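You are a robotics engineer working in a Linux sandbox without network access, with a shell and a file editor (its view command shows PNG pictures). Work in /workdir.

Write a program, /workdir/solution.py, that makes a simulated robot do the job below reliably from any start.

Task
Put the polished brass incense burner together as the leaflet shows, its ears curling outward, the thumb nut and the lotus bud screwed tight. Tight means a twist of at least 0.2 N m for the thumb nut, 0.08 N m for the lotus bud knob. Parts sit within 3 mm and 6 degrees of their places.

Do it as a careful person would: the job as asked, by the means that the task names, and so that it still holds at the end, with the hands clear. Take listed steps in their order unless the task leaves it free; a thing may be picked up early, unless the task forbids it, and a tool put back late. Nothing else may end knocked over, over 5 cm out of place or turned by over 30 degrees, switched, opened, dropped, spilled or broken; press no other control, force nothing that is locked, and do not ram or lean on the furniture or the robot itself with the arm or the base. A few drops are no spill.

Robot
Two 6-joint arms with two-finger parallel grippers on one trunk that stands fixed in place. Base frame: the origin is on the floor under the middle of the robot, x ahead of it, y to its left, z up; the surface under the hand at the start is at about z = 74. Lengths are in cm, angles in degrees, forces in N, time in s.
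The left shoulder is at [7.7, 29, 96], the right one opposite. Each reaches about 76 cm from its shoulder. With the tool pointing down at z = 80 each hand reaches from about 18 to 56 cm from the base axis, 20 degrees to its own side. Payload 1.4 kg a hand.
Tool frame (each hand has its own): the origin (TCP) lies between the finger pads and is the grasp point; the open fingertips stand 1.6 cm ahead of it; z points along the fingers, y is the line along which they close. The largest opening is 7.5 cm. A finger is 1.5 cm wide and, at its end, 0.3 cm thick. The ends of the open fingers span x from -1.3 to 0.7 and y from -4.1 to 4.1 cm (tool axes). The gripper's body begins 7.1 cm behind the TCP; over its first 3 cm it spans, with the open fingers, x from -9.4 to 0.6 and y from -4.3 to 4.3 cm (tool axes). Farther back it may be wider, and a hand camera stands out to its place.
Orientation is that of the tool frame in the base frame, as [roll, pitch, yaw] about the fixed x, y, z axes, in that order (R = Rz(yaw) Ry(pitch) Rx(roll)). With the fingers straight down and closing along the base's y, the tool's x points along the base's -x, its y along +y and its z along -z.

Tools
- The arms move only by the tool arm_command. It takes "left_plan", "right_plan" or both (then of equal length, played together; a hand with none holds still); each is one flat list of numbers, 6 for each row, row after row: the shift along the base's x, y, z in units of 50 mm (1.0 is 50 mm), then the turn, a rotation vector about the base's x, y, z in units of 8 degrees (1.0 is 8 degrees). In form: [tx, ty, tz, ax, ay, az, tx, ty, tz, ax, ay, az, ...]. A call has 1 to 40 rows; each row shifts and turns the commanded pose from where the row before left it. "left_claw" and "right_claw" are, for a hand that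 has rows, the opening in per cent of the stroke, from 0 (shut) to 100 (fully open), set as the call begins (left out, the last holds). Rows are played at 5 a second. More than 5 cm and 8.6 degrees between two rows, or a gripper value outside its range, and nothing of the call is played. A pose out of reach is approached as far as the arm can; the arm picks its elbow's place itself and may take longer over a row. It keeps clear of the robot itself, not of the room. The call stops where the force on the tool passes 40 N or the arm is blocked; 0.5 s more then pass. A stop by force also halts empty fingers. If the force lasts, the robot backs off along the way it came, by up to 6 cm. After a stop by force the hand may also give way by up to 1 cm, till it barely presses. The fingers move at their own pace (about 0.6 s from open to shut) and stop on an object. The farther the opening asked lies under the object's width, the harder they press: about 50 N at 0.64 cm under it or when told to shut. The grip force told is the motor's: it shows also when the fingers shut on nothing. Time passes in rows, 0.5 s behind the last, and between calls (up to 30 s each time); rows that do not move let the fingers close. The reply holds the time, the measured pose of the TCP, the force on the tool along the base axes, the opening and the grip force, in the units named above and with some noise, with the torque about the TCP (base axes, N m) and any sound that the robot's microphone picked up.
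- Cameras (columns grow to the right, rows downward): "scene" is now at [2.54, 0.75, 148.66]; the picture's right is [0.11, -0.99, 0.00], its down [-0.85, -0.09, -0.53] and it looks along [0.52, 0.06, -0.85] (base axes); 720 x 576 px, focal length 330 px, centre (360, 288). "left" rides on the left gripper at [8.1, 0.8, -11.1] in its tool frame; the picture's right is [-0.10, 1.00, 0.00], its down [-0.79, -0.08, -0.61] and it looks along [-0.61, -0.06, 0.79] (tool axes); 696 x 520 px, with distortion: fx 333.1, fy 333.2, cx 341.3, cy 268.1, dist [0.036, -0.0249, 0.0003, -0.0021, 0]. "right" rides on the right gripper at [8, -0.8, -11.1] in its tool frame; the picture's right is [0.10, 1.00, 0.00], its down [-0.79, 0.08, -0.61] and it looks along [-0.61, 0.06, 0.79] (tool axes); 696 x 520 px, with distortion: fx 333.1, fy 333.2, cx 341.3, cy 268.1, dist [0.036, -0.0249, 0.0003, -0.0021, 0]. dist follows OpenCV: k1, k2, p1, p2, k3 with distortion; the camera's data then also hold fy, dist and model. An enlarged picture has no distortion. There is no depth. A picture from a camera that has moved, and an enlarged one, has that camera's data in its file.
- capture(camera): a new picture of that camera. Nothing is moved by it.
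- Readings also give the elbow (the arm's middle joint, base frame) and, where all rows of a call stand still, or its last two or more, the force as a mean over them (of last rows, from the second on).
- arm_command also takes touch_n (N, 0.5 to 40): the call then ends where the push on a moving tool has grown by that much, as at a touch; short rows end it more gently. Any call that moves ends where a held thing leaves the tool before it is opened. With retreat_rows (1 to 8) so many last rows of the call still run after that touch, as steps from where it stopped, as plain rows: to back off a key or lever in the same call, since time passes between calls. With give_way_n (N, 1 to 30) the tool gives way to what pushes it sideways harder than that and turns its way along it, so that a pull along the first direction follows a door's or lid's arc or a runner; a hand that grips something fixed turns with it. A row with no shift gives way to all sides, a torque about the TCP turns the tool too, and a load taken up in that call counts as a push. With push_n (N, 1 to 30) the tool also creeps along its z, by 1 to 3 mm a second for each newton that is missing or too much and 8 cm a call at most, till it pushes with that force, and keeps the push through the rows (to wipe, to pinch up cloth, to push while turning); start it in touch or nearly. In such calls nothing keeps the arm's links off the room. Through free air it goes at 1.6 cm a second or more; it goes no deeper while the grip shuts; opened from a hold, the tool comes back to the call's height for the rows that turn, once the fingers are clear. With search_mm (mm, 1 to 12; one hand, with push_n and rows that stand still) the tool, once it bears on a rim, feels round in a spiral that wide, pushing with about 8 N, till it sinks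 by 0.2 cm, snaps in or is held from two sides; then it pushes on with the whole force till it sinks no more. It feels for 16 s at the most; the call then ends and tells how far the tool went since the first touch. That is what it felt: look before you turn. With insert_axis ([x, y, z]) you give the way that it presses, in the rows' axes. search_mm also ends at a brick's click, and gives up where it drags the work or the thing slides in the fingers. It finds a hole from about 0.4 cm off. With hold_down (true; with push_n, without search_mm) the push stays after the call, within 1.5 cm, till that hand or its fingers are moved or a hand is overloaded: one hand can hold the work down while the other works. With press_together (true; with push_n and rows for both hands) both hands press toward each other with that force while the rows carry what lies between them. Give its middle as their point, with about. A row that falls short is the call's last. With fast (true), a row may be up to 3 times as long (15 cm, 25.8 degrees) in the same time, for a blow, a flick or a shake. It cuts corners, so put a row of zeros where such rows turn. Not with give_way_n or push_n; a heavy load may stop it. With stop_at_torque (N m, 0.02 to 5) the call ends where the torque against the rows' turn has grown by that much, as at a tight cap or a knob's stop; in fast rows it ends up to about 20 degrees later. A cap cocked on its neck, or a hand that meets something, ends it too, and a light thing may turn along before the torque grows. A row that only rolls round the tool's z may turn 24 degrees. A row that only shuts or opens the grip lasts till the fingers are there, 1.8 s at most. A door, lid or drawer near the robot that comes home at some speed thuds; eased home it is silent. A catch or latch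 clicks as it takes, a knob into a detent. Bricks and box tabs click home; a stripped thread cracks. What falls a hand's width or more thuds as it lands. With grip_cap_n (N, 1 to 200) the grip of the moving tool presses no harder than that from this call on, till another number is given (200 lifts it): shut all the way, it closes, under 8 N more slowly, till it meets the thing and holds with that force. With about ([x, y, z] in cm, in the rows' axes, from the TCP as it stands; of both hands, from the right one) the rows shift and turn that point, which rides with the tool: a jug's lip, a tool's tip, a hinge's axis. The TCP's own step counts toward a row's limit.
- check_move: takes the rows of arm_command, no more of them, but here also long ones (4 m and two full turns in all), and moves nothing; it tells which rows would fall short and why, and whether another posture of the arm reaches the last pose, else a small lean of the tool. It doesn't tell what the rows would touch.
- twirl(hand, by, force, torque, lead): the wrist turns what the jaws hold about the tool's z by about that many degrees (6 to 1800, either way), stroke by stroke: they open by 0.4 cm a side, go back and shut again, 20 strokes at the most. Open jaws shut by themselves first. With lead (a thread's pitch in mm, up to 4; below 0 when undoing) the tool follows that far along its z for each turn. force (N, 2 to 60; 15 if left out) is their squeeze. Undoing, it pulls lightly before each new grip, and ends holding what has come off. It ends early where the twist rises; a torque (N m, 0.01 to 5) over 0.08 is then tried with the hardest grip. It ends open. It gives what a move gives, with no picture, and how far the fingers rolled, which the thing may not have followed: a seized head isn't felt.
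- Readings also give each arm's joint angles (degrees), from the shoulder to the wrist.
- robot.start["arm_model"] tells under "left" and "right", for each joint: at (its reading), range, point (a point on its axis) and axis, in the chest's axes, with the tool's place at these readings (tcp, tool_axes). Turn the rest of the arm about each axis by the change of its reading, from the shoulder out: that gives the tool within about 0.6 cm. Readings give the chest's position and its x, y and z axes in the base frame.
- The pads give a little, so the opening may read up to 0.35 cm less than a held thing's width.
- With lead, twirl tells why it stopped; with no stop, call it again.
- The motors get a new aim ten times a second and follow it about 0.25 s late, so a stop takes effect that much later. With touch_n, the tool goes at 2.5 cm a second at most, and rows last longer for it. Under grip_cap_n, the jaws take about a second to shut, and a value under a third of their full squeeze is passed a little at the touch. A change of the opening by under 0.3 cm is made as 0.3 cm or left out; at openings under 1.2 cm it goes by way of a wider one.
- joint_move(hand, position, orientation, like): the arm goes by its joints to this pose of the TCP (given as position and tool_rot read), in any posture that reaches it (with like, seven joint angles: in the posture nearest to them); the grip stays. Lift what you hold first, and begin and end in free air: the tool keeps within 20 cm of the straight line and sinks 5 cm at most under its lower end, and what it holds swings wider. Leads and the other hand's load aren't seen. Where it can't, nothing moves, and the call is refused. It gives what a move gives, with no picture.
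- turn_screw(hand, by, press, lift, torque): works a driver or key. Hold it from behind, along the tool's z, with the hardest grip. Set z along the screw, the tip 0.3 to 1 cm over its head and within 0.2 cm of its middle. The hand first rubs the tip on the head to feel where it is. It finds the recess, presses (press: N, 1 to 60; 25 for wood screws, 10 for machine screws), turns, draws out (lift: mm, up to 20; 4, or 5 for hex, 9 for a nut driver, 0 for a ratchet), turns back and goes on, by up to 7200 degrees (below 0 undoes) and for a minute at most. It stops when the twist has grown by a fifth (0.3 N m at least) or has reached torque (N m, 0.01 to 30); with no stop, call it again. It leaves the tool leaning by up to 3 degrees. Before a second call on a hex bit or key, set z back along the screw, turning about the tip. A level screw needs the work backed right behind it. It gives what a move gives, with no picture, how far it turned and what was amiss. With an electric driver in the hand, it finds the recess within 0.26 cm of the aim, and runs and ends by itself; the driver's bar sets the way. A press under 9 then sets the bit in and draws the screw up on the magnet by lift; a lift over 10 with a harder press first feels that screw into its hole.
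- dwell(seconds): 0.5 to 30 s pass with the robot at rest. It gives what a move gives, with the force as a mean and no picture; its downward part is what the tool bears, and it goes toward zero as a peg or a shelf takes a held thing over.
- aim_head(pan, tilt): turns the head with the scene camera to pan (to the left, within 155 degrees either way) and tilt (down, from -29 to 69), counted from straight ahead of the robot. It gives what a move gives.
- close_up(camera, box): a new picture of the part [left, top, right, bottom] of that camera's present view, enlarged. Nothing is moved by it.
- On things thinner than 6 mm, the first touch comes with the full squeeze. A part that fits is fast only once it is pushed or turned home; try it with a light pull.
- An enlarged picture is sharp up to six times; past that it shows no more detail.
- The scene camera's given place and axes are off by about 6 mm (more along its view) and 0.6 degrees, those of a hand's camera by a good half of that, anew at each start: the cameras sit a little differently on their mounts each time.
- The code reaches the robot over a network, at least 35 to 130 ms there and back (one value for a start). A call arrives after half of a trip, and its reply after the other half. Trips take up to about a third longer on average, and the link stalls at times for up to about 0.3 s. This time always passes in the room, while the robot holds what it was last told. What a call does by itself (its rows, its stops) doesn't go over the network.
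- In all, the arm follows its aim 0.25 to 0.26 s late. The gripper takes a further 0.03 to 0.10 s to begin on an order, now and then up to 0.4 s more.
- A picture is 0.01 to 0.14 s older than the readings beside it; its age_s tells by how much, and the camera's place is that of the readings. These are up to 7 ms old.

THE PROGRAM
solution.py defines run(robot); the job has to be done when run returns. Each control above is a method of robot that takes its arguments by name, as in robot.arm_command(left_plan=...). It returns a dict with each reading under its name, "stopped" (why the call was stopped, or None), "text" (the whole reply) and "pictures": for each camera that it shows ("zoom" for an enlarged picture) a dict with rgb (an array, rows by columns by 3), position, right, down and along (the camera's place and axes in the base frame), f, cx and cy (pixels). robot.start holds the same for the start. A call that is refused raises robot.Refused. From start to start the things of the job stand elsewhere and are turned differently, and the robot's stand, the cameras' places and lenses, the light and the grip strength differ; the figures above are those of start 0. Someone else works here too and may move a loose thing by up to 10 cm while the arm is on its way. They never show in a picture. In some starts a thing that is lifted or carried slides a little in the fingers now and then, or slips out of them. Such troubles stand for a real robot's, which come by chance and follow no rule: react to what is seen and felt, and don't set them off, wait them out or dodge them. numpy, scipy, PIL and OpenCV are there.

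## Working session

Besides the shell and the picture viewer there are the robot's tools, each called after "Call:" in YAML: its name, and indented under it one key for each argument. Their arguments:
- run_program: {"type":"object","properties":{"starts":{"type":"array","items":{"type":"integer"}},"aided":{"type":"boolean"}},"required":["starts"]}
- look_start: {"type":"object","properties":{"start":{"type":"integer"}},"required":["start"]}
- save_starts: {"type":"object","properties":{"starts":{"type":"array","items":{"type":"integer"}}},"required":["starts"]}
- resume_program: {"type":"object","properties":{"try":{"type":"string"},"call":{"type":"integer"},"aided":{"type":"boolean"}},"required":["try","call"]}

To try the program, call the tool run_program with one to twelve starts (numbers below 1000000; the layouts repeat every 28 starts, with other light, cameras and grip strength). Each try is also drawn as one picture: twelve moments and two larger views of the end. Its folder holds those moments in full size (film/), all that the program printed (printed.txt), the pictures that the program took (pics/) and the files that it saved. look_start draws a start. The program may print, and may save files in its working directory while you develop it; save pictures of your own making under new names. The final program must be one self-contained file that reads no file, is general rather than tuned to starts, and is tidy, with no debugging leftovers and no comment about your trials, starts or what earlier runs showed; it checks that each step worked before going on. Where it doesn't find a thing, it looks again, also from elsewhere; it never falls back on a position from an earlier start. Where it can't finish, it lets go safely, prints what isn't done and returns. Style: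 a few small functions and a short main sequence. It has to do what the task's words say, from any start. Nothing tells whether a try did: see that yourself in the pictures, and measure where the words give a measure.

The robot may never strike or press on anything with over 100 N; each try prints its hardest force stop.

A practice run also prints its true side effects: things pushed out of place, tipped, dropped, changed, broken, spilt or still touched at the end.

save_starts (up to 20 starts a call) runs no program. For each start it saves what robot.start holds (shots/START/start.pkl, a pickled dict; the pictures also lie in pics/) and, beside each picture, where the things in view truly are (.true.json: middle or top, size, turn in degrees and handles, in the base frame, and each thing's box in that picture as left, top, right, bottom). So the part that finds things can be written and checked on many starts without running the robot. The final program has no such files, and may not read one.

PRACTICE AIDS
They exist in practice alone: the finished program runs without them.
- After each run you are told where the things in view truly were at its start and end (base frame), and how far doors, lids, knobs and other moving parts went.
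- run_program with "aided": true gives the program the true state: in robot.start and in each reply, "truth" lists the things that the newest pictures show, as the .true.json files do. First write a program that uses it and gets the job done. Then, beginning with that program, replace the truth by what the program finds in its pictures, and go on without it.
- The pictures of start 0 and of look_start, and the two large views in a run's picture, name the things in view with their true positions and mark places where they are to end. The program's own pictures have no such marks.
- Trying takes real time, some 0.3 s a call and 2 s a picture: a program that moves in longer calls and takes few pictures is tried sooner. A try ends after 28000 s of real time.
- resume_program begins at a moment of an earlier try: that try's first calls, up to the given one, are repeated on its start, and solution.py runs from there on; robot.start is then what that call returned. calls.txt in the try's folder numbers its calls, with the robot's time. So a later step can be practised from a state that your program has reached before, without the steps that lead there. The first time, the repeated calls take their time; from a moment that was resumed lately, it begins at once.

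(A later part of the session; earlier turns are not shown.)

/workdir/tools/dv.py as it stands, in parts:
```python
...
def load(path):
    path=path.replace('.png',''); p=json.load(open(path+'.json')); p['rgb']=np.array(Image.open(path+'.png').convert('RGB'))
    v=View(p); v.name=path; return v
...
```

```bash
cd /workdir; cat src/e_job.py
```

```text
# The job

STROKE = 190
PRESS = 0.8
WORK = np.array([27.5, -5, TABLE])  # both hands can stand upright over the finished burner here


def aimed(place, yaw, lean=0):
    """The tool pointing down at a place, leaning forward along the yaw."""
    return pose(place, turn(Z, yaw) @ turn(Y, -lean) @ DOWN)


def backed(T, distance):
    return T @ pose(-distance * Z)


def clearance(tree, points, T):
    return tree.query(apply(T, points), distance_upper_bound=4)[0].clip(0, 4).min()


class Job:
    def __init__(self, robot):
        self.robot, self.parts = robot, burner()
        self.hands = [Hand(robot, side) for side in ("left", "right")]
        self.built, self.holders, self.spots = [], [], []

    def other(self, hand):
        return self.hands[hand is self.hands[0]]

    def around(self, *but):
        return [body for body in self.parts + self.holders if body.T is not None and body not in but]

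    def obstacles(self, hand, *but):
        other = self.other(hand)
        return cKDTree(np.concatenate([apply(other.pose(), other.cloud(other.gap)), *[b.cloud() for b in self.around(*but)]]))

    def travel(self, hand, goal):
        """Goes to the goal by the joints, in an arch high enough to clear what stands on the table."""
        tree, points = self.obstacles(hand, hand.held), hand.cloud(hand.gap)
        t = np.linspace(0, 1, 21)
        share = np.clip(1.3 * t - 0.15, 0, 1)[:, None]
        level = [hand.tool(q) for q in (1 - share) * hand.angles(hand.pose()) + share * hand.angles(goal)]
        enough = min(2.5, 0.8 * clearance(tree, points, level[0]), 0.8 * clearance(tree, points, goal))
        paths = []
        for height in (0, 3, 6, 9, 12, 16):
            arch = [raised(T, height * min(1, 5 * s, 5 - 5 * s)) for T, s in zip(level, t)]
            arch = [hand.tool(np.clip(hand.angles(T), *LIMITS)) for T in arch[1:-1]] + [goal]
            paths.append((min(enough, *[clearance(tree, points, T) for T in arch]) - height / 1000, arch))
        dbg('travel', hand.side, goal[:3, 3], np.degrees(hand.joints(goal)).round(), [round(p[0], 1) for p in paths], level=2)  # dbg
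        hand.move(max(paths, key=lambda path: path[0])[1], 2.5 if hand.held else 4)

    def park(self, hand):
        side = np.sign(hand.base[1])
        T = aimed([26, 44 * side, 98], 30 * side)
        if norm(difference(hand.pose(), T)[:3]) > 6:
            self.travel(hand, T)

    def watch(self, hand):
        """Puts the hand beside the burner, its camera looking across at it."""
        side = np.sign(hand.base[1])
        T = aimed(self.parts[0].T[:3, 3] + [4, 22 * side, 21], -93 * side, 45)
        if norm(difference(hand.pose(), T)[:3]) > 2.5:
            hand.grip(7.5)
            self.travel(hand, T)

    def survey(self):
        """Finds the loose parts from the head."""
        for hand in self.hands:
            self.park(hand)
        self.robot.aim_head(pan=0, tilt=58)
        whole = View(self.robot.capture(camera="scene")["pictures"]["scene"])
        (left, top), (right, _) = whole.pixels(np.array([(80, 72, TABLE), (45, -50, TABLE)])).astype(int)
        half = (right - left) // 2
        halves = [self.robot.close_up(camera="scene", box=[int(v) for v in (u, top, u + half, top + 0.8 * half)])["pictures"]["zoom"]
                  for u in (left, left + half)]
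        view = View({**halves[0], "rgb": np.hstack([picture["rgb"] for picture in halves])})
        find_all(view, [part for part in self.parts if part not in self.built], self.built)
        hue, saturation, _ = cv2.split(cv2.cvtColor(view.rgb, cv2.COLOR_RGB2HSV))
        bare = cv2.erode(np.uint8((hue > 75) & (hue < 200) & (saturation > 0.1)), np.ones((9, 9), np.uint8))
        ring = 3 * np.array([turn(Z, angle) @ X for angle in ROUND] + [0 * X])
        self.spots = [p for p in np.mgrid[26:48:3, -51:52:3, TABLE:TABLE + 1].reshape(3, -1).T
                      if bare[tuple(np.clip(view.pixels(p + ring), 0, view.size - 1).astype(int).T[::-1])].all()]
        dbg_view('survey', [view], self.around())  # dbg
        dbg('survey', len(self.spots), [(p.name[:6], None if p.T is None else p.middle().round().tolist()) for p in self.parts], level=2)  # dbg

    def register(self, view, bodies, others, radius):
        """Finds the view's true pose from bodies whose places are known. Gives the share of their edges seen."""
        start, tries = view.T, []
        for depth in (-0.6, -0.3, 0, 0.3, 0.6):
            view.T = pose(depth * radius * start[:3, 2]) @ start
            score, shift = best_shift(view, bodies, [view.fingers, *others], radius)
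            tries.append((score, pose(-shift) @ view.T))
        view.T = max(tries, key=lambda t: t[0])[1]
        return max(fit([view], bodies, {view: doubt(1, 1, 3, 3)}, [view.fingers, *others], (20, 12, 6, 3)))

    def look(self, hand, part, radius=3.5):
        """Finds a standing part, and with it the hand's own true pose, in the hand's picture."""
        view = hand.picture(part.cloud(), radius)
        others = [body for body in self.around(part) if norm(body.middle() - part.middle()) < 14]
        self.register(view, [part], others, radius)
        if part.name in ("stem", "bowl"):
            part.T = likeliest(view, part, spun(part.T, range(-20, 21, 4)), [view.fingers], 0.1)[0]
        tilt = 0.2 if part.name == "plinth" else 5
        shown, = fit([view], [part], {view: doubt(1, 1, 2, 2), part: doubt(0.2, 0.2, tilt, 5)}, [view.fingers, *others], (10, 6, 4, 2.5))
        dbg_view('look ' + part.name, [view], [part], others)  # dbg
        if shown < 0.5:
            raise Trouble(f"the {part.name} is not where it was")
        before = hand.pose()  # dbg
        hand.learn(view)
        dbg('look', part.name, round(shown, 2), 'jump', dd(before, hand.pose()), 'err', hand.error[:3], np.degrees(hand.error[3:]).round(1))  # dbg

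    def opening(self, part):
        return part.width + 2.2

    def best_grasp(self, hand, part, goals, hover, upright=False):
        """The grasp and goal with the most room, both where the part is and at the goal. Gives (merit, grasp, goal)."""
        grasps = part.grasps[part.grasps[:, 2, 2] < -0.999] if upright else part.grasps
        merit = np.minimum(hand.ease(part.T @ grasps), hand.ease(backed(part.T @ grasps, 5)))
        merit[np.abs((part.T @ grasps)[:, 2, 1]) > (0.5 if "ear" in part.name else 0.3)] = -1
        grasps, merit = grasps[merit > 0], merit[merit > 0]
        if len(grasps) == 0 or len(goals) == 0:
            return -1, None, None
        tree, points = self.obstacles(hand, part), hand.cloud(self.opening(part))
        far = hand.cloud(part.width + 0.8)
        far = far[far[:, 2] < -0.5]
        merit = np.minimum(merit, [clearance(tree, points, T) / 1.5 for T in part.T @ grasps])
        ends = np.array(goals)[:, None] @ grasps
        flat = ends.reshape(-1, 4, 4)
        merit = np.minimum(merit, np.minimum(hand.ease(flat), hand.ease(raised(flat, hover))).reshape(ends.shape[:2]))
        effort = np.abs(hand.joints(part.T @ grasps) - hand.aim).sum(1) + 2 * (grasps[:, 2, 2] + 1) + np.abs(hand.joints(flat)[:, 4:] + [0, 1.6 * upright]).sum(1).reshape(merit.shape) / (0.3 if upright else 2)
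        best = (-1, None, None)
        for k in np.argsort(-(np.minimum(merit, 1.2) - 0.1 * effort), axis=None)[:300]:
            i, j = np.unravel_index(k, merit.shape)
            worth = min(merit[i, j], 1.2, clearance(tree, far, ends[i, j]))
            if worth > 0 and (best[1] is None or worth - 0.1 * effort[i, j] > top):
                best, top = (worth, grasps[j], goals[i]), worth - 0.1 * effort[i, j]
        return best

    def seats(self, part):
        taken = [p.T[:3, 3] for p in self.built if p.shape.size == part.shape.size]
        return [T for T in part.base.T @ part.seats if all(norm(T[:3, 3] - p) > 3 for p in taken)]

    def lay_downs(self, hand, part, rank):
        """Poses on bare table from which the part, resting so, is handy for the next grasp."""
        tree, poses = cKDTree(np.concatenate([body.cloud() for body in self.around(part)])), []
        for spot in self.spots:
            out = (spot - hand.base) * [1, 1, 0]
            if tree.query(spot)[0] > 7 and (26 < norm(out) < 35 if rank == 0 else 35 < norm(out) < 41):
                rests = spun(resting(part.shape, UP, ANY)[0], range(0, 360, 30)) if rank == 0 else part.rests[rank][1]
                poses += [pose(spot) @ T for T in rests if rank == 0 or T[:3, 2] @ unit(out) < -0.93]
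        return poses

    def plan(self, hand, part):
        """The next grasp, where it takes the part, and whether that is its seat."""
        if part is self.parts[0]:
            return *self.best_grasp(hand, part, spun(pose(WORK), (90, 270)), 0)[1:], True
        options = [(self.best_grasp(hand, part, self.seats(part), part.entry + 2, bool(part.thread)), True)]
        for rank in range(min(2, len(part.rests))):
            if options[-1][0][0] < 0.4 and "ear" not in part.name:
                options.append((self.best_grasp(hand, part, self.lay_downs(hand, part, rank), 3), False))
        (merit, grasp, goal), seated = max(options, key=lambda option: option[0][0])
        dbg('plan', part.name, [round(o[0][0], 2) for o in options], None if grasp is None else (np.degrees(hand.joints(part.T @ grasp)).round(), np.degrees(hand.joints(goal @ grasp)).round(), goal[:3, 3]))  # dbg
        if grasp is None:
            raise Trouble(f"the {part.name} can't be reached")
        return grasp, goal, seated

    def pick(self, hand, part):
        """Grips the part. Gives where it is to go and whether that is its seat."""
        hand.grip(self.opening(part))
        grasp, goal, seated = self.plan(hand, part)
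        for _ in range(4):
            self.travel(hand, backed(part.T @ grasp, 5.5))
            self.look(hand, part)
            grasp, goal, seated = self.plan(hand, part)
            off = difference(hand.pose(), backed(part.T @ grasp, 5.5))
            if norm(off[:3]) < 2.5 and norm(off[3:]) < 0.25:
                break
        hand.reach(backed(part.T @ grasp, 2.5), 0.4)
        self.look(hand, part, 1.2)
        hand.reach(part.T @ grasp, 0.2)
        hand.grip(0)
        dbg('grip', part.name, hand.gap, dd(part.T @ grasp, hand.pose()))  # dbg
        hand.check_grip(part)
        if part.mesh is EAR_IN_HOLDER:
            self.holders.append(Body(Mesh(HOLDER), part.T))
        hand.held, hand.grasp, hand.load, part.mesh = part, grasp, part.weight, part.shape
        hand.empty_droop = hand.droop.copy()
        return goal, seated

    def lift(self, hand, height):
        hand.move(hand.line(raised(hand.pose(), height)), 1)
        dbg('lift', hand.gap, np.degrees(hand.droop - hand.empty_droop))  # dbg

    def release(self, hand):
        part, T = hand.held, hand.pose()
        part.T, hand.load, hand.droop = T @ inv(hand.grasp), 0.0, hand.empty_droop
        hand.move([T], gain=0)
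        hand.grip(part.width + 1.2)
        hand.held = None
        hand.move(hand.line(backed(hand.pose(), 5.5)), 1.5)

    def put_down(self, hand, goal):
        """Sets the held part down on the table."""
        part = hand.held
        self.travel(hand, raised(goal @ hand.grasp, 3))
        hand.load = -1.5
        hand.move(hand.line(raised(goal @ hand.grasp, -0.8)), 0.6, gain=0)
        dbg('put down', dd(goal @ hand.grasp, hand.pose()))  # dbg
        self.release(hand)
        part.T = pose(np.r_[part.T[:2, 3] - goal[:2, 3], 0]) @ goal
        self.look(hand, part, 2)

    def bring_plinth(self):
        """Slides the plinth to where both hands reach over it, bearing most of its weight."""
        hand, plinth = self.hands[0], self.parts[0]
        goal, _ = self.pick(hand, plinth)
        for T in (pose([WORK[0], *plinth.T[1:3, 3]], plinth.T[:3, :3]), goal):
            for _ in range(2):
                hand.move(hand.line(T @ hand.grasp), 1.2, gain=0)
            dbg('drag', dd(T @ hand.grasp, hand.pose()))  # dbg
        self.release(hand)
        plinth.T = pose([*plinth.T[:2, 3], TABLE], turn(Z, np.degrees(np.arctan2(plinth.T[1, 0], plinth.T[0, 0]))))
        self.look(hand, plinth)
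        self.built.append(plinth)

    def observe(self, hand, radius):
        """Finds the held part and the burner in the pictures of both hands."""
        part, helper = hand.held, self.other(hand)
        part.T = hand.pose() @ inv(hand.grasp)
        points = np.concatenate([part.cloud(), part.base.cloud()])
        own, side = hand.picture(points, radius), helper.picture(np.concatenate([points, self.parts[0].cloud()]), radius)
        part.T = likeliest(own, part, [part.T], [own.fingers], 1)[0]
        first, = fit([own], [part], {part: doubt(0.3, 0.3, 4, 4)}, [own.fingers], (14, 8, 4))
        hand.grasp = inv(part.T) @ own.fingers.T
        rest = [Body(body.mesh, body.T) for body in self.built if body is not part.base]
        a = self.register(own, [part.base, *rest], [part], radius)
        part.T = own.fingers.T @ inv(hand.grasp)
        b = self.register(side, [part.base, *rest], [part, own.fingers], radius)
        loose = {own: doubt(1, 1, 3, 3), side: doubt(1, 1, 3, 3), part: doubt(0.3, 0.3, 3, 3), **{body: doubt(0.1, 0.1, 0.5, 2) for body in rest}}
        shown = fit([own, side], [part, part.base, *rest], loose, [own.fingers, side.fingers], (14, 8, 4, 2.5))
        dbg_view('observe ' + part.name, [own, side], [part, part.base, *rest], [own.fingers])  # dbg
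        before = hand.pose()  # dbg
        hand.learn(own)
        helper.learn(side)
        hand.grasp = inv(part.T) @ hand.pose()
        dbg('observe', np.round([first, a, b], 2), np.round(shown, 2), 'jump', dd(before, hand.pose()))  # dbg

    def align(self, hand, seat):
        """Brings the held part just over its seat."""
        part = hand.held
        goal = raised(seat, part.entry + 0.7)
        for _ in range(4):
            hand.reach(goal @ hand.grasp, 0.15)
            self.observe(hand, 1.2)
            miss = difference(part.T, goal)
            dbg('   miss', miss[:3], np.degrees(miss[3:]))  # dbg
            if norm(miss[:3]) < 0.4 and norm(miss[3:]) < 0.04:
                return hand.reach(raised(goal, -0.3) @ hand.grasp, 0.1)
        raise Trouble(f"the {part.name} doesn't stay over its place")

    def lower(self, hand, seat, depth):
        """Lets the held part down till it is depth cm over its seat, feeling round where it catches."""
        stuck, above = 0, hand.height(seat)
        while above > depth + 0.1 and stuck < 5:
            T = raised(seat, above - 0.3 - 0.1 * stuck if stuck else max(above - 1.2, depth - 0.4))
            k = np.arange(30 if stuck else 3)[:, None]
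            circles = np.hstack([np.cos(0.5 * k), np.sin(0.5 * k), 0 * k, 0 * k, 0 * k, 0.12 * np.sin(0.7 * k)])
            circles *= 0.14 * stuck * np.minimum(1, np.minimum(k, k[::-1]) / 8)
            hand.jiggle([*hand.paced(hand.line(T @ hand.grasp), 0.2), *(hand.aim_for(nudged(T, step) @ hand.grasp) for step in circles)])
            before, above = above, hand.height(seat)
            dbg('   lower', stuck, dd(seat, hand.pose() @ inv(hand.grasp)), hand.gap)  # dbg
            stuck = stuck + 1 if before - above < 0.2 else 0
        return above

    def sweep(self, hand, seat):
        """Turns the held part in the air to learn the joint aims that keep it on its axis through a stroke."""
        stations, corrections = (STROKE, STROKE / 2, 0), []
        for angle in stations:
            T = raised(spun(seat, [-angle])[0], hand.held.entry + 1.5)
            hand.move([T @ hand.grasp])
            self.observe(hand, 1.5)
            corrections.append(hand.aim_for(T @ hand.grasp) - hand.angles(T @ hand.grasp))
        curve = np.polyfit(stations, corrections, 2)
        return lambda angle, height: hand.angles(raised(spun(seat, [-angle])[0], height) @ hand.grasp) + np.polyval(curve, angle)

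    def screw(self, hand, seat, aim):
        """Turns the held part down its thread, stroke by stroke, till two strokes running are stopped by its twist."""
        part, height, stops = hand.held, hand.height(seat), 0
        pitch, twist = part.thread
        for _ in range(20):
            hand.play([aim(0, height)] * 4 + [aim(0, height - PRESS)] * 3, gap=0)
            hand.check_grip(part)
            stopped = hand.play([aim(angle, height - PRESS) for angle in np.linspace(0, STROKE, 27)], stop_at_torque=twist)
            angle = STROKE - np.degrees(aim(STROKE, height) - hand.aim)[5]
            dbg('   stroke', round(height, 2), stopped, round(angle), hand.reply[hand.side + '_ft_force'], hand.reply[hand.side + '_torque'], hand.reply[hand.side + '_gripper_force'], dbg_truth(self, part))  # dbg
            stops = stops + 1 if stopped and (stops == 0 or angle < 60) else 0
            height = max(0, height - pitch / 10 * angle / 360)
            hand.play([aim(angle, height + up) for up in (0, 0, 0, 0, 0.9, 1.8)], gap=part.width + 1.2)
            hand.play([aim(a, height + 1.8) for a in np.linspace(angle, 0, int(angle / 18) + 2)], fast=True)
            if stops == 2:
                return
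            hand.settle([aim(0, height + up) for up in (1.8, 1.2, 0.6, 0)])
        raise Trouble(f"the {part.name} doesn't get tight")

    def install(self, part):
        hand = self.hands[int(part.T[1, 3] < 8)]
        self.watch(self.other(hand))
        for _ in range(5):
            goal, seated = self.pick(hand, part)
            self.lift(hand, 4)
            if seated:
                break
            self.put_down(hand, goal)
        seat = goal
        self.travel(hand, raised(seat, part.entry + 2.5) @ hand.grasp)
        self.observe(hand, 3.5)
        aim = self.sweep(hand, seat) if part.thread else None
        self.align(hand, seat)
        self.lower(hand, seat, 0.55 if part.thread else 0)
        self.observe(hand, 0.8)  # dbg
        dbg('   seated', dd(seat, part.T), dbg_truth(self, part))  # dbg
        checkpoint(self, 'low_' + part.name.replace(' ', '_'))  # dbg
        if part.thread:
            self.screw(hand, seat, aim)
        self.release(hand)
        part.T = seat
        self.built.append(part)
```

```bash
cd /workdir; cat src/x_dbg.py /tmp/m.py tools/build.py tools/dv.py tools/shape.py tools/mont.py
```

```text
import time as _time, pickle as _pickle
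np.set_printoptions(suppress=True, linewidth=220, precision=2)
_N = [0]; _LOG = open('log.txt', 'w'); _T0 = _time.time(); _CALLS = [0]
def dd(A, B):
    d = difference(A, B); return np.r_[d[:3], np.degrees(d[3:])]
def dbg(*a, level=1):
    print(f'[{_CALLS[0]} {_time.time()-_T0:.0f}s]', *a, file=_LOG, flush=True) if level == 1 else print('      .', *a, file=_LOG, flush=True)
def dbg_reply(hand):
    r = hand.reply
    odd = [k for k in r if not k.startswith(('left', 'right', 'chest', 'head')) and k not in ('stopped', 'text', 'time_s', 'truth', 'pictures')]
    if odd or r['stopped']: dbg('REPLY', r['stopped'], [(k, r[k]) for k in odd])
def dbg_view(tag, views, bodies, others=()):
    ims = []
    for view in views:
        im = view.rgb.astype(np.uint8); o = [*bodies, *others] + ([view.fingers] if hasattr(view, 'fingers') else [])
        for b in bodies:
            P, D = visible(view, b, o, 400)
            if len(P) < 1: continue
            for p, _, oo, ss in zip(*nearest_edges(view, b, P, D, 2.5)):
                cv2.circle(im, tuple(np.round(p * 16).astype(int).tolist()), 14, (0, 255, 255) if abs(oo) < 1.5 and ss > .3 else (255, 0, 255), -1, cv2.LINE_AA, 4)
        ims.append(im[::-1, ::-1] if hasattr(view, 'fingers') else im)
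    _N[0] += 1; name = f"d{_N[0]:03d}_{tag.replace(' ', '_')}"
    h = min(len(i) for i in ims); cv2.imwrite(name + '.jpg', np.hstack([i[:h] for i in ims])[..., ::-1], [1, 88])
    _pickle.dump(dict(call=_CALLS[0], views=[(v.T, v.read, v.f, v.centre, v.call, (v.fingers.T, v.gap) if hasattr(v, 'fingers') else None) for v in views], bodies=[(getattr(b, 'name', None) or _NAMES.get(len(b.mesh.faces), ''), b.T) for b in bodies]), open(name + '.pkl', 'wb'))
class _Counted:
    def __init__(s, r): s._r = r
    def __getattr__(s, k):
        f = getattr(s._r, k)
        if k in ('start', 'Refused'): return f
        def g(**a):
            _CALLS[0] += 1; return f(**a)
        return g
_vi = View.__init__
def _view_init(s, p): _vi(s, p); s.call = _CALLS[0]
View.__init__ = _view_init
_fi = Fingers.__init__
def _f_init(s, view, hand): _fi(s, view, hand); view.gap = hand.gap
Fingers.__init__ = _f_init
def checkpoint(job, name):
    st = dict(call=_CALLS[0], built=[p.name for p in job.built], parts=[(p.T, p.mesh is EAR_IN_HOLDER) for p in job.parts], holders=[b.T for b in job.holders], spots=job.spots,
              hands=[{k: (v.name if isinstance(v, Part) else v) for k, v in h.__dict__.items() if k not in ('robot', 'reply', 'lens')} for h in job.hands],
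              lens=[{k: (v if k != 'rgb' else v.shape) for k, v in h.lens.items()} for h in job.hands])
    _pickle.dump(st, open(f'ck_{name}.pkl', 'wb')); dbg('CHECKPOINT', name, 'call', _CALLS[0])
def restore(robot, st):
    job = Job.__new__(Job); job.robot, job.parts = robot, burner(); by = {p.name: p for p in job.parts}; _CALLS[0] = st['call']
    for p, (T, h) in zip(job.parts, st['parts']):
        p.T = T; p.mesh = EAR_IN_HOLDER if h else p.shape
    job.built = [by[n] for n in st['built']]; job.holders = [Body(Mesh(HOLDER), T) for T in st['holders']]; job.spots = st['spots']; job.hands = []
    for d, lens in zip(st['hands'], st['lens']):
        h = Hand.__new__(Hand); h.__dict__.update(d); h.robot = robot; h.lens = {**lens, 'rgb': np.zeros(lens['rgb'])}; h.held = by.get(h.held); job.hands.append(h)
    return job
_NAMES = {len(p.shape.faces): p.name for p in burner()}
def dbg_truth(job, part):
    if 'truth' not in job.robot.start: return ''
    t = job.robot.capture(camera='right')['truth']; f = lambda n: min([x for x in t if n in x['name']], key=lambda x: norm(x['centre'] - part.middle()), default=None)
    return [x and (x['centre'], x['tilt'], x['yaw']) for x in (f(part.name.split()[-1]), f(part.base.name))]
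def run(robot):
    robot=_Counted(robot)
    try:
        if STATE:
            job=restore(robot,STATE)
            for p in job.built[1:3]: p.T=min(job.parts[0].T@p.seats,key=lambda T:norm(difference(T,p.T)))
        else:
            job=Job(robot); job.survey()
            for h in job.hands: h.calibrate()
            checkpoint(job,'survey')
        if not job.built: job.bring_plinth(); checkpoint(job,'plinth')
        for p in job.parts[1:]:
            if p not in job.built: job.install(p); checkpoint(job,p.name.replace(' ','_'))
    except Trouble as t: dbg('TROUBLE',t); print(t)
"""build.py final | dev MAIN.py [checkpoint.pkl]"""
import sys,glob,base64
src=''.join(open(f).read() for f in sorted(glob.glob('/workdir/src/[a-w]_*.py')))
if sys.argv[1]=='final':
    src=''.join(l for l in src.splitlines(True) if not l.rstrip().endswith('# dbg'))
else:
    src+=open('/workdir/src/x_dbg.py').read()
    if len(sys.argv)>3:
        import pickle; print('resume at call',pickle.load(open(sys.argv[3],'rb'))['call'])
        src+=f"import base64\nSTATE=_pickle.loads(base64.b64decode({base64.b64encode(open(sys.argv[3],'rb').read())!r}))\n"
    else: src+='STATE=None\n'
    src+=open(sys.argv[2]).read()
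compile(src,'solution.py','exec'); open('/workdir/solution.py','w').write(src)
import json,pickle,glob,os,sys,time
from PIL import Image
for _f in sorted(glob.glob('/workdir/src/[a-w]_*.py')):
    exec(compile(open(_f).read(),_f,'exec'))
np.set_printoptions(suppress=True,linewidth=200,precision=2)
def readpose(r,s): return pose(r[s+'_position'],Rot.from_euler('xyz',r[s+'_tool_rot'],degrees=True).as_matrix())
def dd(A,B):
    d=difference(A,B); return np.r_[d[:3],np.degrees(d[3:])]
def load(path):
    path=path.replace('.png',''); p=json.load(open(path+'.json')); p['rgb']=np.array(Image.open(path+'.png').convert('RGB'))
    v=View(p); v.name=path; return v
def draw(view,bodies,blockers=(),sc=1,flip=False):
    im=cv2.resize(view.rgb.astype(np.uint8),None,fx=sc,fy=sc,interpolation=cv2.INTER_CUBIC)
    for b in bodies:
        P,D=visible(view,b,[*bodies,*blockers],500)[:2]
        if len(P)<1: continue
        uv,n,o,s=nearest_edges(view,b,P,D,2.5)
        for p,oo,ss in zip(uv,o,s):
            cv2.circle(im,tuple(np.round(((p+.5)*sc-.5)*16).astype(int)),14,(0,255,255) if abs(oo)<1.5 and ss>.3 else (255,0,255),-1,cv2.LINE_AA,4)
    return np.ascontiguousarray(im[::-1,::-1]) if flip else im
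def mont(ims,cols,out='/workdir/v/a.png',sc=1):
    h=max(i.shape[0] for i in ims);w=max(i.shape[1] for i in ims)
    M=np.zeros((h*((len(ims)+cols-1)//cols),w*cols,3),np.uint8)
    for k,i in enumerate(ims): M[k//cols*h:k//cols*h+i.shape[0],k%cols*w:k%cols*w+i.shape[1]]=i
    if sc!=1: M=cv2.resize(M,None,fx=sc,fy=sc,interpolation=cv2.INTER_AREA)
    Image.fromarray(M).save(out)
def at(x,y,z,yaw=0): return pose([x,y,z],turn(Z,yaw))
import builtins
builtins.dbg=lambda *a,level=1: print(*a)
builtins.dbg_view=lambda *a: None
class _F: pass
def dviews(path):
    """views and body poses of a dNNN pickle"""
    path=glob.glob(path+'*.pkl')[0]; d=pickle.load(open(path,'rb')); run=os.path.dirname(path); out=[]
    js=[(f,json.load(open(f))) for f in sorted(glob.glob(run+'/pics/*zoom.json'))]
    for T,read,f,c,call,fg in d['views']:
        name=min(js,key=lambda j:norm(np.array(j[1]['position'])-read[:3,3])+abs(j[1]['f']-f)+norm(np.array([j[1]['cx'],j[1]['cy']])-.5-c))[0]
        v=load(name[:-5]); v.T=T; out.append(v)
        if fg: v.fingers=Body(Mesh(*fingers(fg[1])),fg[0]); v.gap=fg[1]
    return out,dict(d['bodies'])
import sys; sys.path.insert(0,'/workdir/tools')
from dv import *
def shapefit(make,P,sig,items,reaches=(16,10,6,4,3,2.5,2.5),quiet=False):
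    """P dict of params; sig dict name->sigma(cm); items [(view,T)]: each object pose is free"""
    names=[k for k in P if sig.get(k,sig['*'])>0]; P=dict(P); P0=dict(P)
    ids=[]; [ids.append(id(T)) for v,T in items if id(T) not in ids]; slot=[ids.index(id(T)) for v,T in items]; uniq=[Body(None,items[slot.index(k)][1].copy()) for k in range(len(ids))]
    bodies=[uniq[k] for k in slot]; first=[T.copy() for v,T in items]
    for reach in reaches:
      for it in range(3):
        M=make(P); dM=[(make({**P,k:P[k]+1e-3}).edges[:,:2]-M.edges[:,:2])/1e-3 for k in names]
        n=len(names); N=n+6*len(uniq); H=np.zeros((N,N)); g=np.zeros(N)
        for i,k in enumerate(names): w=sig.get(k,sig['*'])**-2; H[i,i]=w; g[i]=w*(P0[k]-P[k])
        rep=[]
        for j,((v,_),b) in enumerate(zip(items,bodies)):
            b.mesh=M; s=n+6*slot[j]
            pp=getattr(v,'pr',(1.5,.08)); pr=np.r_[np.ones(3)*pp[0],np.ones(3)*pp[1]]**-2; H[s:s+6,s:s+6]+=np.diag(pr); g[s:s+6]+=pr*difference(b.T,first[j])
            a,c,n1,n2=M.edges.transpose(1,0,2); ray=apply(np.linalg.inv(b.T),v.T[:3,3])-a
            f1,f2=(ray*n1).sum(1)>0,(ray*n2).sum(1)>0; idx=np.nonzero((f1!=f2)|(M.sharp&f1))[0]
            L=np.linalg.norm(v.pixels(apply(b.T,a[idx]))-v.pixels(apply(b.T,c[idx])),axis=1); tot=np.cumsum(L)
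            t=np.arange(1,tot[-1],max(3,tot[-1]/1200)); i=np.searchsorted(tot,t); fr=((tot[i]-t)/L[i])[:,None]; e=idx[i]
            p=c[e]+(a[e]-c[e])*fr; ok=v.unhidden(apply(b.T,p),np.concatenate([apply(b.T,M.faces)]+[apply(o.T,o.mesh.faces) for o in getattr(v,"block",[])])); p,e,fr=p[ok],e[ok],fr[ok]
            uv,nn,off,st=nearest_edges(v,b,p,unit(c[e]-a[e]),reach); X=apply(b.T,p)
            G=np.c_[nn,-((uv-v.centre)*nn).sum(1)/v.f]@v.T[:3,:3].T*(v.f/v.depth(X))[:,None]
            J=np.zeros((len(X),N)); J[:,s:s+6]=np.c_[G,np.cross(X-b.T[:3,3],G)]
            Gl=G@b.T[:3,:3]
            for q,d in enumerate(dM): J[:,q]=((d[e,1]+(d[e,0]-d[e,1])*fr)*Gl).sum(1)
            w=st/(1+(2.5*off/reach)**2)/reach**2
            H+=J.T@(J*w[:,None]); g+=J.T@(w*off); rep.append(np.mean(st*(abs(off)<1.5)))
        st=np.linalg.solve(H,g)
        for i,k in enumerate(names): P[k]+=st[i]
        for j,b in enumerate(uniq): b.T=nudged(b.T,st[n+6*j:n+6*j+6])
    sd=np.sqrt(np.diag(np.linalg.inv(H)))
    if not quiet:
        print('found',np.round(rep,2)); print(', '.join(f'{k}={P[k]:.3f}'+(f'(+-{sd[names.index(k)]:.2f})' if k in names and sd[names.index(k)]>.015 else '') for k in P))
    for b in bodies: b.mesh=make(P)
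    return P,bodies
def prof(P,n): return [(P[f'r{i}'],P[f'z{i}']) for i in range(n)]
def pdict(pr): 
    d={}
    for i,(r,z) in enumerate(pr): d[f'r{i}']=r; d[f'z{i}']=z
    return d

def items(name,ds,share=False):
    parts={p.name:p for p in burner()}; out=[]
    for d in ds:
        vs,b=dviews(d)
        for v in vs:
            v.block=[Body(parts[k].shape,T) for k,T in b.items() if k!=name]+[w.fingers for w in vs]
            out.append((v,b[name] if share else b[name].copy()))
    return out
import sys
from PIL import Image, ImageDraw
# usage: mont.py out cols scale files...(file[:l,t,r,b])
out,cols,sc=sys.argv[1],int(sys.argv[2]),float(sys.argv[3])
ims=[]
for a in sys.argv[4:]:
    p=a.split(':'); im=Image.open(p[0]).convert('RGB')
    if len(p)>1: im=im.crop(tuple(map(int,p[1].split(','))))
    im=im.resize((int(im.width*sc),int(im.height*sc)),Image.LANCZOS)
    ImageDraw.Draw(im).text((2,2),'/'.join(p[0].split('/')[-3:]).replace('/pics',''),fill=(255,0,255))
    ims.append(im)
w=max(i.width for i in ims);h=max(i.height for i in ims)
M=Image.new('RGB',(w*cols,h*((len(ims)+cols-1)//cols)))
for k,i in enumerate(ims): M.paste(i,(k%cols*w,k//cols*h))
M.save(out)
```

```bash
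cd /workdir; ls runs/020_start13 | head -80; ls v; tail -40 runs/020_start13/log.txt; ls shots/13 shots/13/pics
```

```text
calls.txt
ck_low_thumb_nut.pkl
ck_thumb_nut.pkl
d001_look_thumb_nut.jpg
d001_look_thumb_nut.pkl
d002_look_thumb_nut.jpg
d002_look_thumb_nut.pkl
d003_observe_thumb_nut.jpg
d003_observe_thumb_nut.pkl
d004_observe_thumb_nut.jpg
d004_observe_thumb_nut.pkl
d005_observe_thumb_nut.jpg
d005_observe_thumb_nut.pkl
d006_observe_thumb_nut.jpg
d006_observe_thumb_nut.pkl
d007_observe_thumb_nut.jpg
d007_observe_thumb_nut.pkl
d008_observe_thumb_nut.jpg
d008_observe_thumb_nut.pkl
d009_look_first_ear.jpg
d009_look_first_ear.pkl
d010_look_first_ear.jpg
d010_look_first_ear.pkl
film
film.png
log.txt
pics
printed.txt
solution.py
a.png
b.png
find0.png
find6.png
[103 23s] look thumb nut 0.9 jump [ 0.03 -0.18  0.05 -0.03 -0.02  0.11] err [-0.31 -1.11 -1.6 ] [ 0.3  4.9 -2.2]
[105 30s] grip thumb nut 2.63 [ 0.07  0.06 -0.09  0.1  -0.05  0.05]
[106 36s] lift 2.63 [ 0.11 -0.42  0.16 -0.05  0.06 -0.1 ]
      . travel right [27.82 -3.87 89.65] [ 60.  12.  94.  70.   0. -94.] [np.float64(0.1), np.float64(1.7), np.float64(1.9), np.float64(1.9), np.float64(1.9), np.float64(1.9)]
[109 50s] observe [0.74 0.75 0.73] [0.77 0.76 0.8  0.73] jump [ 0.9  -1.03  0.31 -1.65 -0.27 -1.31]
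[112 72s] observe [0.84 0.85 0.8 ] [0.78 0.77 0.82 0.76] jump [0.29 0.87 0.13 0.29 0.77 0.37]
[115 89s] observe [0.81 0.84 0.81] [0.72 0.74 0.87 0.76] jump [-0.12 -0.44  0.28 -0.26 -0.57 -0.35]
[118 105s] observe [0.73 0.75 0.81] [0.72 0.71 0.81 0.78] jump [ 0.07 -0.59 -0.46  0.17 -0.06  0.29]
[121 115s] observe [0.81 0.8  0.8 ] [0.77 0.69 0.79 0.75] jump [ 0.03 -0.03 -0.   -0.11  0.1   0.04]
[121 115s]    miss [ 0.11  0.13 -0.01] [ 0.4  -0.34  0.59]
[123 131s]    lower 0 [ 0.09  0.22  1.44  0.51 -0.73  0.24] 2.63
[124 140s]    lower 0 [ 0.19  0.15  1.37  0.59 -1.    0.17] 2.63
[126 158s]    lower 1 [ 0.    0.04  0.99  0.17 -0.09 -0.01] 2.63
[127 165s]    lower 0 [ 0.05  0.02  0.52  0.08 -0.27  0.01] 2.6
[129 171s] observe [0.81 0.78 0.78] [0.77 0.71 0.8  0.73] jump [ 0.02 -0.05  0.05 -0.02  0.01  0.19]
[130 175s]    seated [-0.05 -0.01  0.54 -0.42 -0.48 -0.14] [([27.0, -4.3, 84.7], 0, -103.0), ([27.1, -4.4, 83.5], 0, -88.0)]
[130 175s] CHECKPOINT low_thumb_nut call 130
[133 188s]    stroke 0.54 False 190 [3.8, 2.8, 4.7] [-0.17, 0.19, 0.13] 59.0 [([27.0, -4.3, 84.6], 0, 68.0), ([27.1, -4.4, 83.5], 0, -88.0)]
[139 207s]    stroke 0.48 False 190 [2.3, 2.0, 3.7] [-0.07, -0.1, 0.04] 58.8 [([27.0, -4.3, 84.6], 0, -120.0), ([27.1, -4.3, 83.5], 0, -88.0)]
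[145 226s]    stroke 0.43 False 190 [3.4, 3.3, 6.3] [-0.31, 0.15, 0.07] 58.6 [([27.0, -4.3, 84.5], 0, 51.0), ([27.1, -4.3, 83.5], 0, -88.0)]
[151 247s]    stroke 0.38 False 190 [3.0, 1.1, 3.1] [0.0, -0.05, 0.11] 59.3 [([27.0, -4.3, 84.5], 0, -138.0), ([27.1, -4.3, 83.5], 0, -88.0)]
[157 265s]    stroke 0.32 False 190 [-0.4, -1.0, 4.1] [-0.18, 0.0, 0.06] 58.3 [([27.0, -4.3, 84.4], 0, 34.0), ([27.1, -4.3, 83.5], 0, -88.0)]
[163 287s]    stroke 0.27 False 190 [2.9, 1.4, 3.4] [-0.09, -0.02, 0.11] 58.9 [([27.0, -4.3, 84.4], 0, -156.0), ([27.1, -4.3, 83.5], 0, -88.0)]
[169 306s]    stroke 0.22 False 190 [3.8, 3.7, 4.9] [-0.49, 0.08, 0.09] 59.2 [([27.0, -4.3, 84.3], 0, 17.0), ([27.1, -4.3, 83.5], 0, -88.0)]
[175 331s]    stroke 0.17 False 190 [3.0, 3.1, 4.4] [-0.36, 0.02, 0.05] 59.2 [([27.0, -4.3, 84.3], 0, -173.0), ([27.1, -4.3, 83.5], 0, -88.0)]
[181 363s]    stroke 0.11 False 190 [2.1, 2.5, 5.4] [-0.31, 0.11, 0.08] 59.3 [([27.0, -4.3, 84.2], 0, -2.0), ([27.1, -4.3, 83.5], 0, -88.0)]
[187 390s]    stroke 0.06 False 190 [5.9, 3.7, 3.9] [-0.27, 0.27, 0.1] 59.4 [([27.0, -4.3, 84.2], 0, 170.0), ([27.1, -4.3, 83.5], 0, -88.0)]
[193 417s]    stroke 0.01 False 190 [-0.4, -1.0, 4.0] [-0.11, -0.01, 0.1] 59.0 [([27.0, -4.3, 84.1], 0, -21.0), ([27.1, -4.3, 83.5], 0, -88.0)]
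[198 435s] REPLY stopped in row 17 (right hand): the torque grew by the amount asked; the commanded pose is now the measured one [('stopped in row 17 (right hand)', 'the torque grew by the amount asked; the commanded pose is now the measured one')]
[199 436s]    stroke 0 True 112 [0.3, 1.1, -0.8] [-0.2, -0.1, -0.07] 59.0 [([27.0, -4.3, 84.1], 0, -122.0), ([27.1, -4.3, 83.5], 0, -88.0)]
[204 446s] REPLY stopped in row 4 (right hand): the torque grew by the amount asked; the commanded pose is now the measured one [('stopped in row 4 (right hand)', 'the torque grew by the amount asked; the commanded pose is now the measured one')]
[205 447s]    stroke 0 True 20 [0.3, 3.8, 1.8] [0.02, -0.1, -0.11] 58.7 [([27.0, -4.3, 84.1], 0, -131.0), ([27.1, -4.3, 83.5], 0, -88.0)]
[210 457s] CHECKPOINT thumb_nut call 210
[211 458s] plan first ear [1.2] (array([24., 58., 47., 43., -8., 27.]), array([ 58.,  10., 105.,  32.,   5.,  57.]), array([27.72,  2.83, 82.8 ]))
      . travel right [55.29 -6.55 85.24] [24. 48. 54. 46. -9. 27.] [2.5, 2.5, 2.5, 2.5, 2.5, 2.5]
[213 464s] look first ear 0.73 jump [-0.05  1.72 -0.78  1.56 -0.71 -0.23] err [-0.25 -1.01 -2.07] [ 0.7  5.1 -3.2]
[213 464s] plan first ear [1.2] (array([24., 52., 56., 37., -5., 27.]), array([ 58.,   7., 107.,  31.,  10.,  56.]), array([27.72,  2.83, 82.8 ]))
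[215 468s] look first ear 0.68 jump [ 0.13 -0.02 -0.09  0.22 -0.15 -0.24] err [-0.13 -1.07 -2.16] [ 0.8  4.9 -3.4]
[217 475s] grip first ear 3.36 [ 0.67 -0.69  1.28 -2.4  -2.3  -0.22]
[217 475s] TROUBLE the first ear is not in the fingers
shots/13:
pics
start.pkl

shots/13/pics:
000_left.json
000_left.png
000_left.true.json
000_right.json
000_right.png
000_right.true.json
000_scene.json
000_scene.png
000_scene.true.json
```

View /workdir/start0/pics/000_scene.png

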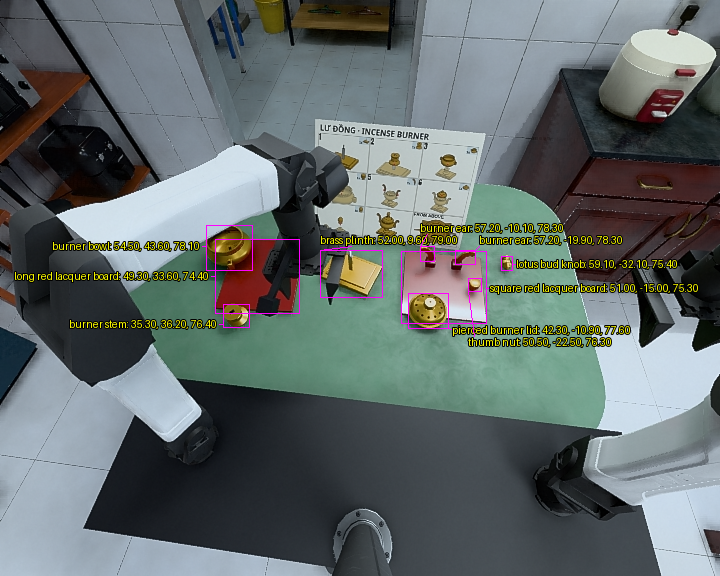

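```bash
cd /workdir; ls runs/020_start13/pics | tail -12; python3 tools/mont.py v/a.png 2 1 runs/020_start13/d009_look_first_ear.jpg runs/020_start13/d010_look_first_ear.jpg $(ls runs/020_start13/pics/*right.png | tail -2)
```

```text
228_right.json
228_right.png
235_right.json
235_right.png
241_right.json
241_right.png
248_right.json
248_right.png
256_zoom.json
256_zoom.png
258_zoom.json
258_zoom.png
```

View /workdir/v/a.png

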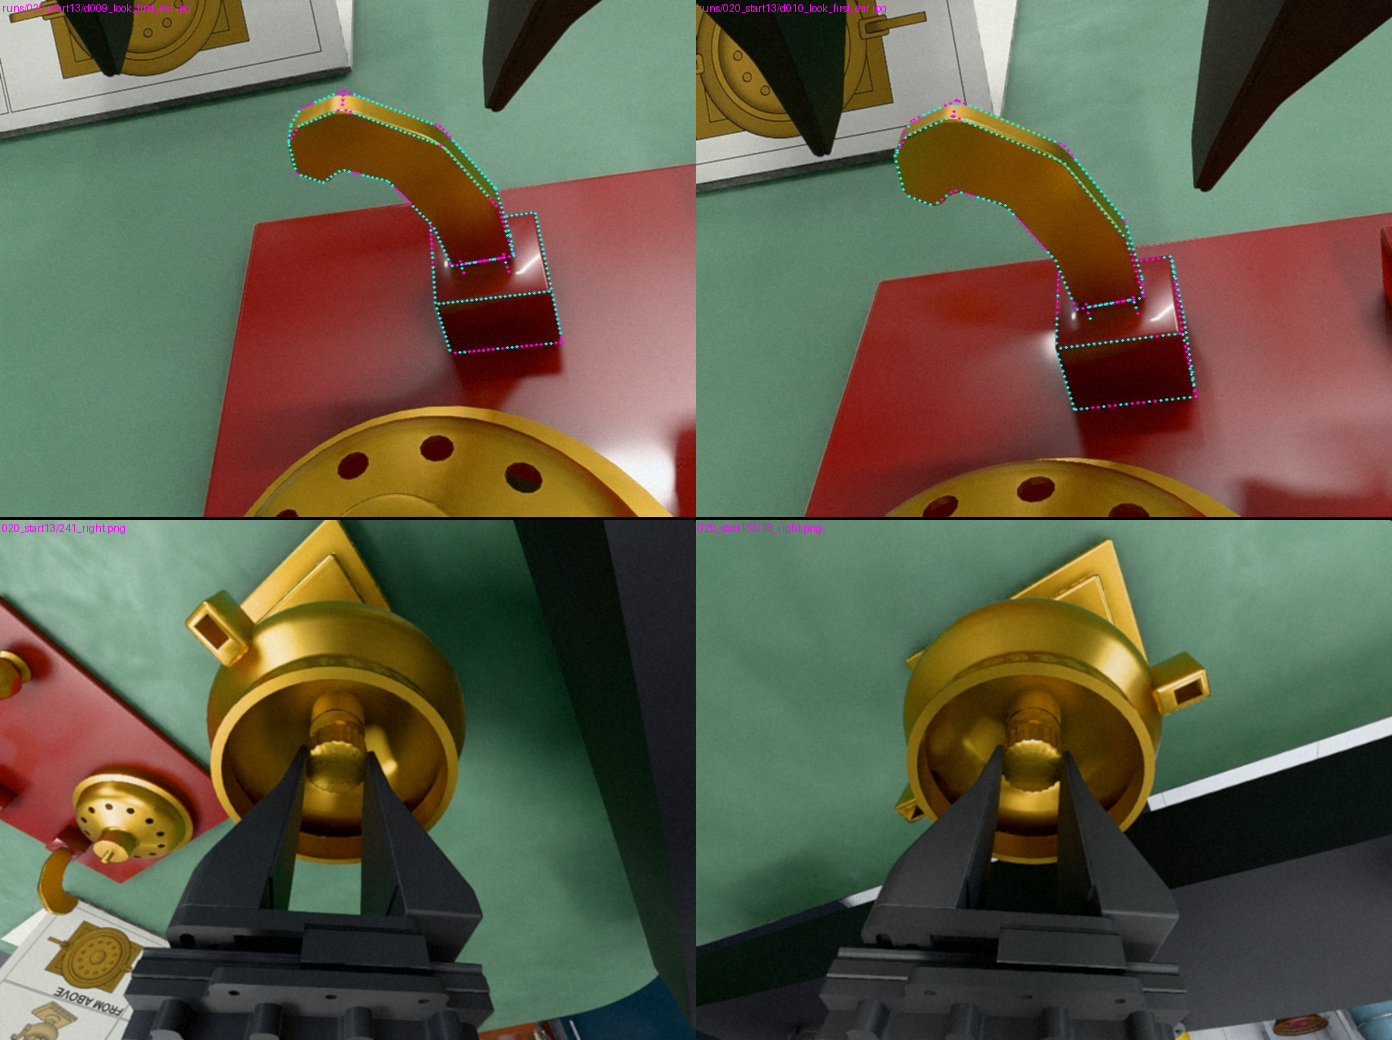

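```bash
cd /workdir; ls /tmp/parts*.pkl; python3 - <<'E'
import pickle,json
d=pickle.load(open('/tmp/parts0.pkl','rb')); print(type(d), d if not isinstance(d,(list,tuple)) else [type(x) for x in d]); print(d[0])
print(json.load(open('shots/13/pics/000_scene.true.json')))
E
cat tools/tfind.py
```

```text
/tmp/parts0.pkl
/tmp/parts1.pkl
/tmp/parts10.pkl
/tmp/parts11.pkl
/tmp/parts2.pkl
/tmp/parts3.pkl
/tmp/parts4.pkl
/tmp/parts5.pkl
/tmp/parts6.pkl
/tmp/parts7.pkl
/tmp/parts8.pkl
/tmp/parts9.pkl
<class 'list'> [<class 'numpy.ndarray'>, <class 'numpy.ndarray'>, <class 'numpy.ndarray'>, <class 'numpy.ndarray'>, <class 'numpy.ndarray'>, <class 'numpy.ndarray'>, <class 'numpy.ndarray'>, <class 'numpy.ndarray'>]
[[ 3.32567947e-01 -9.43050765e-01  7.33588096e-03  5.29903011e+01]
 [ 9.42993023e-01  3.32632677e-01  1.09389781e-02  8.42257899e+00]
 [-1.27561654e-02  3.27973107e-03  9.99913258e-01  7.38189761e+01]
 [ 0.00000000e+00  0.00000000e+00  0.00000000e+00  1.00000000e+00]]
{'time_s': 0.0, 'things': [{'name': 'brass plinth', 'centre': [53.3, 14.8, 79.0], 'size': [14.0, 10.0, 10.1], 'yaw': -67.0, 'tilt': 0, 'foot_top_z': [74.0, 84.1], 'box': [308, 258, 354, 295]}, {'name': 'burner stem', 'centre': [35.0, 37.1, 76.0], 'size': [5.4, 5.4, 4.0], 'yaw': -56.0, 'tilt': 0, 'foot_top_z': [74.0, 78.0], 'box': [231, 311, 253, 332]}, {'name': 'burner bowl', 'centre': [55.0, 44.7, 78.1], 'size': [15.2, 11.8, 6.6], 'yaw': 29.0, 'tilt': 0, 'foot_top_z': [74.8, 81.4], 'box': [215, 239, 254, 278]}, {'name': 'burner ear', 'centre': [57.2, -5.1, 78.3], 'size': [4.0, 0.6, 7.1], 'yaw': 90.0, 'tilt': 3, 'foot_top_z': [74.7, 81.9], 'box': [386, 257, 399, 269]}, {'name': 'burner ear', 'centre': [57.2, -14.9, 78.3], 'size': [4.0, 0.6, 7.1], 'yaw': -90.0, 'tilt': 3, 'foot_top_z': [74.7, 81.9], 'box':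 [417, 259, 433, 271]}, {'name': 'pierced burner lid', 'centre': [49.2, -4.9, 77.6], 'size': [9.8, 9.8, 5.7], 'yaw': -157.0, 'tilt': 0, 'foot_top_z': [74.8, 80.5], 'box': [374, 277, 407, 305]}, {'name': 'thumb nut', 'centre': [51.6, -16.4, 76.3], 'size': [2.8, 2.8, 3.0], 'yaw': -138.0, 'tilt': 0, 'foot_top_z': [74.8, 77.8], 'box': [424, 279, 434, 290]}, {'name': 'lotus bud knob', 'centre': [44.2, -17.5, 76.8], 'size': [2.7, 2.7, 4.0], 'yaw': -90.0, 'tilt': 0, 'foot_top_z': [74.8, 78.8], 'box': [428, 302, 439, 313]}, {'name': 'long red lacquer board', 'centre': [52.5, 39.0, 74.4], 'size': [20.0, 23.0, 0.8], 'yaw': -91.0, 'tilt': 0, 'foot_top_z': [74.0, 74.8], 'box': [210, 244, 284, 308]}, {'name': 'square red lacquer board', 'centre': [51.0, -10.0, 75.3], 'size': [21.0, 20.0, 2.6], 'yaw': -90.0, 'tilt': 0, 'foot_top_z': [74.0, 76.6], 'box': [371, 261, 443, 321]}]}
import sys; sys.path.insert(0,'/workdir/tools')
from dv import *
def mosaic(log):
    ps=[r['pictures']['zoom'] for r in log[1:4]]; f=ps[1]['f']
    c=np.array([min(-p['cx']*f/p['f'] for p in ps),min(-p['cy']*f/p['f'] for p in ps)]); M=np.zeros((600,1500,3),np.uint8)
    for p in ps:
        k=f/p['f']; A=np.array([[k,0,-(p['cx']-.5)*k-c[0]-.5],[0,k,-(p['cy']-.5)*k-c[1]-.5]])
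        cv2.warpAffine(p['rgb'],A,(1500,600),M,cv2.INTER_CUBIC,cv2.BORDER_TRANSPARENT)
    return {**ps[1],'rgb':M,'cx':-c[0],'cy':-c[1]}
ims=[]
for n in map(int,sys.argv[1:]):
    log=pickle.load(open(f'/workdir/runs/009_start{n}/log.pkl','rb')); v=View(mosaic(log)); parts=burner(); t=time.time()
    find_all(v,parts,[]); s=f'{n} {time.time()-t:.0f}s '
    for p in parts:
        if p.T is None: s+=f'| {p.name} NONE {np.round(p.dbg[:2],2)} '; continue
        m=apply(p.T,p.shape.middle); tr=min([t for t in log[0]['truth'] if p.name.split()[-1] in t['name']],key=lambda t:norm(m-t['centre']))
        yaw=np.degrees(np.arctan2(p.T[1,0],p.T[0,0])); tilt=np.degrees(np.arccos(p.T[2,2]))
        s+=f"| {p.name.split()[-1][:3]} {p.dbg[0]:.2f} d{norm(m-tr['centre']):.1f} t{tilt:.0f}/{tr['tilt']:.0f}"+(f" y{(yaw-tr['yaw']+90)%180-90:.0f} " if p.name in('plinth','stem','bowl') or 'ear' in p.name else ' ')
    print(s,flush=True); ims.append(draw(v,[p for p in parts if p.T is not None])[:420,100:1400])
mont(ims[:4],1,f'/workdir/v/find{sys.argv[1]}.png')
```

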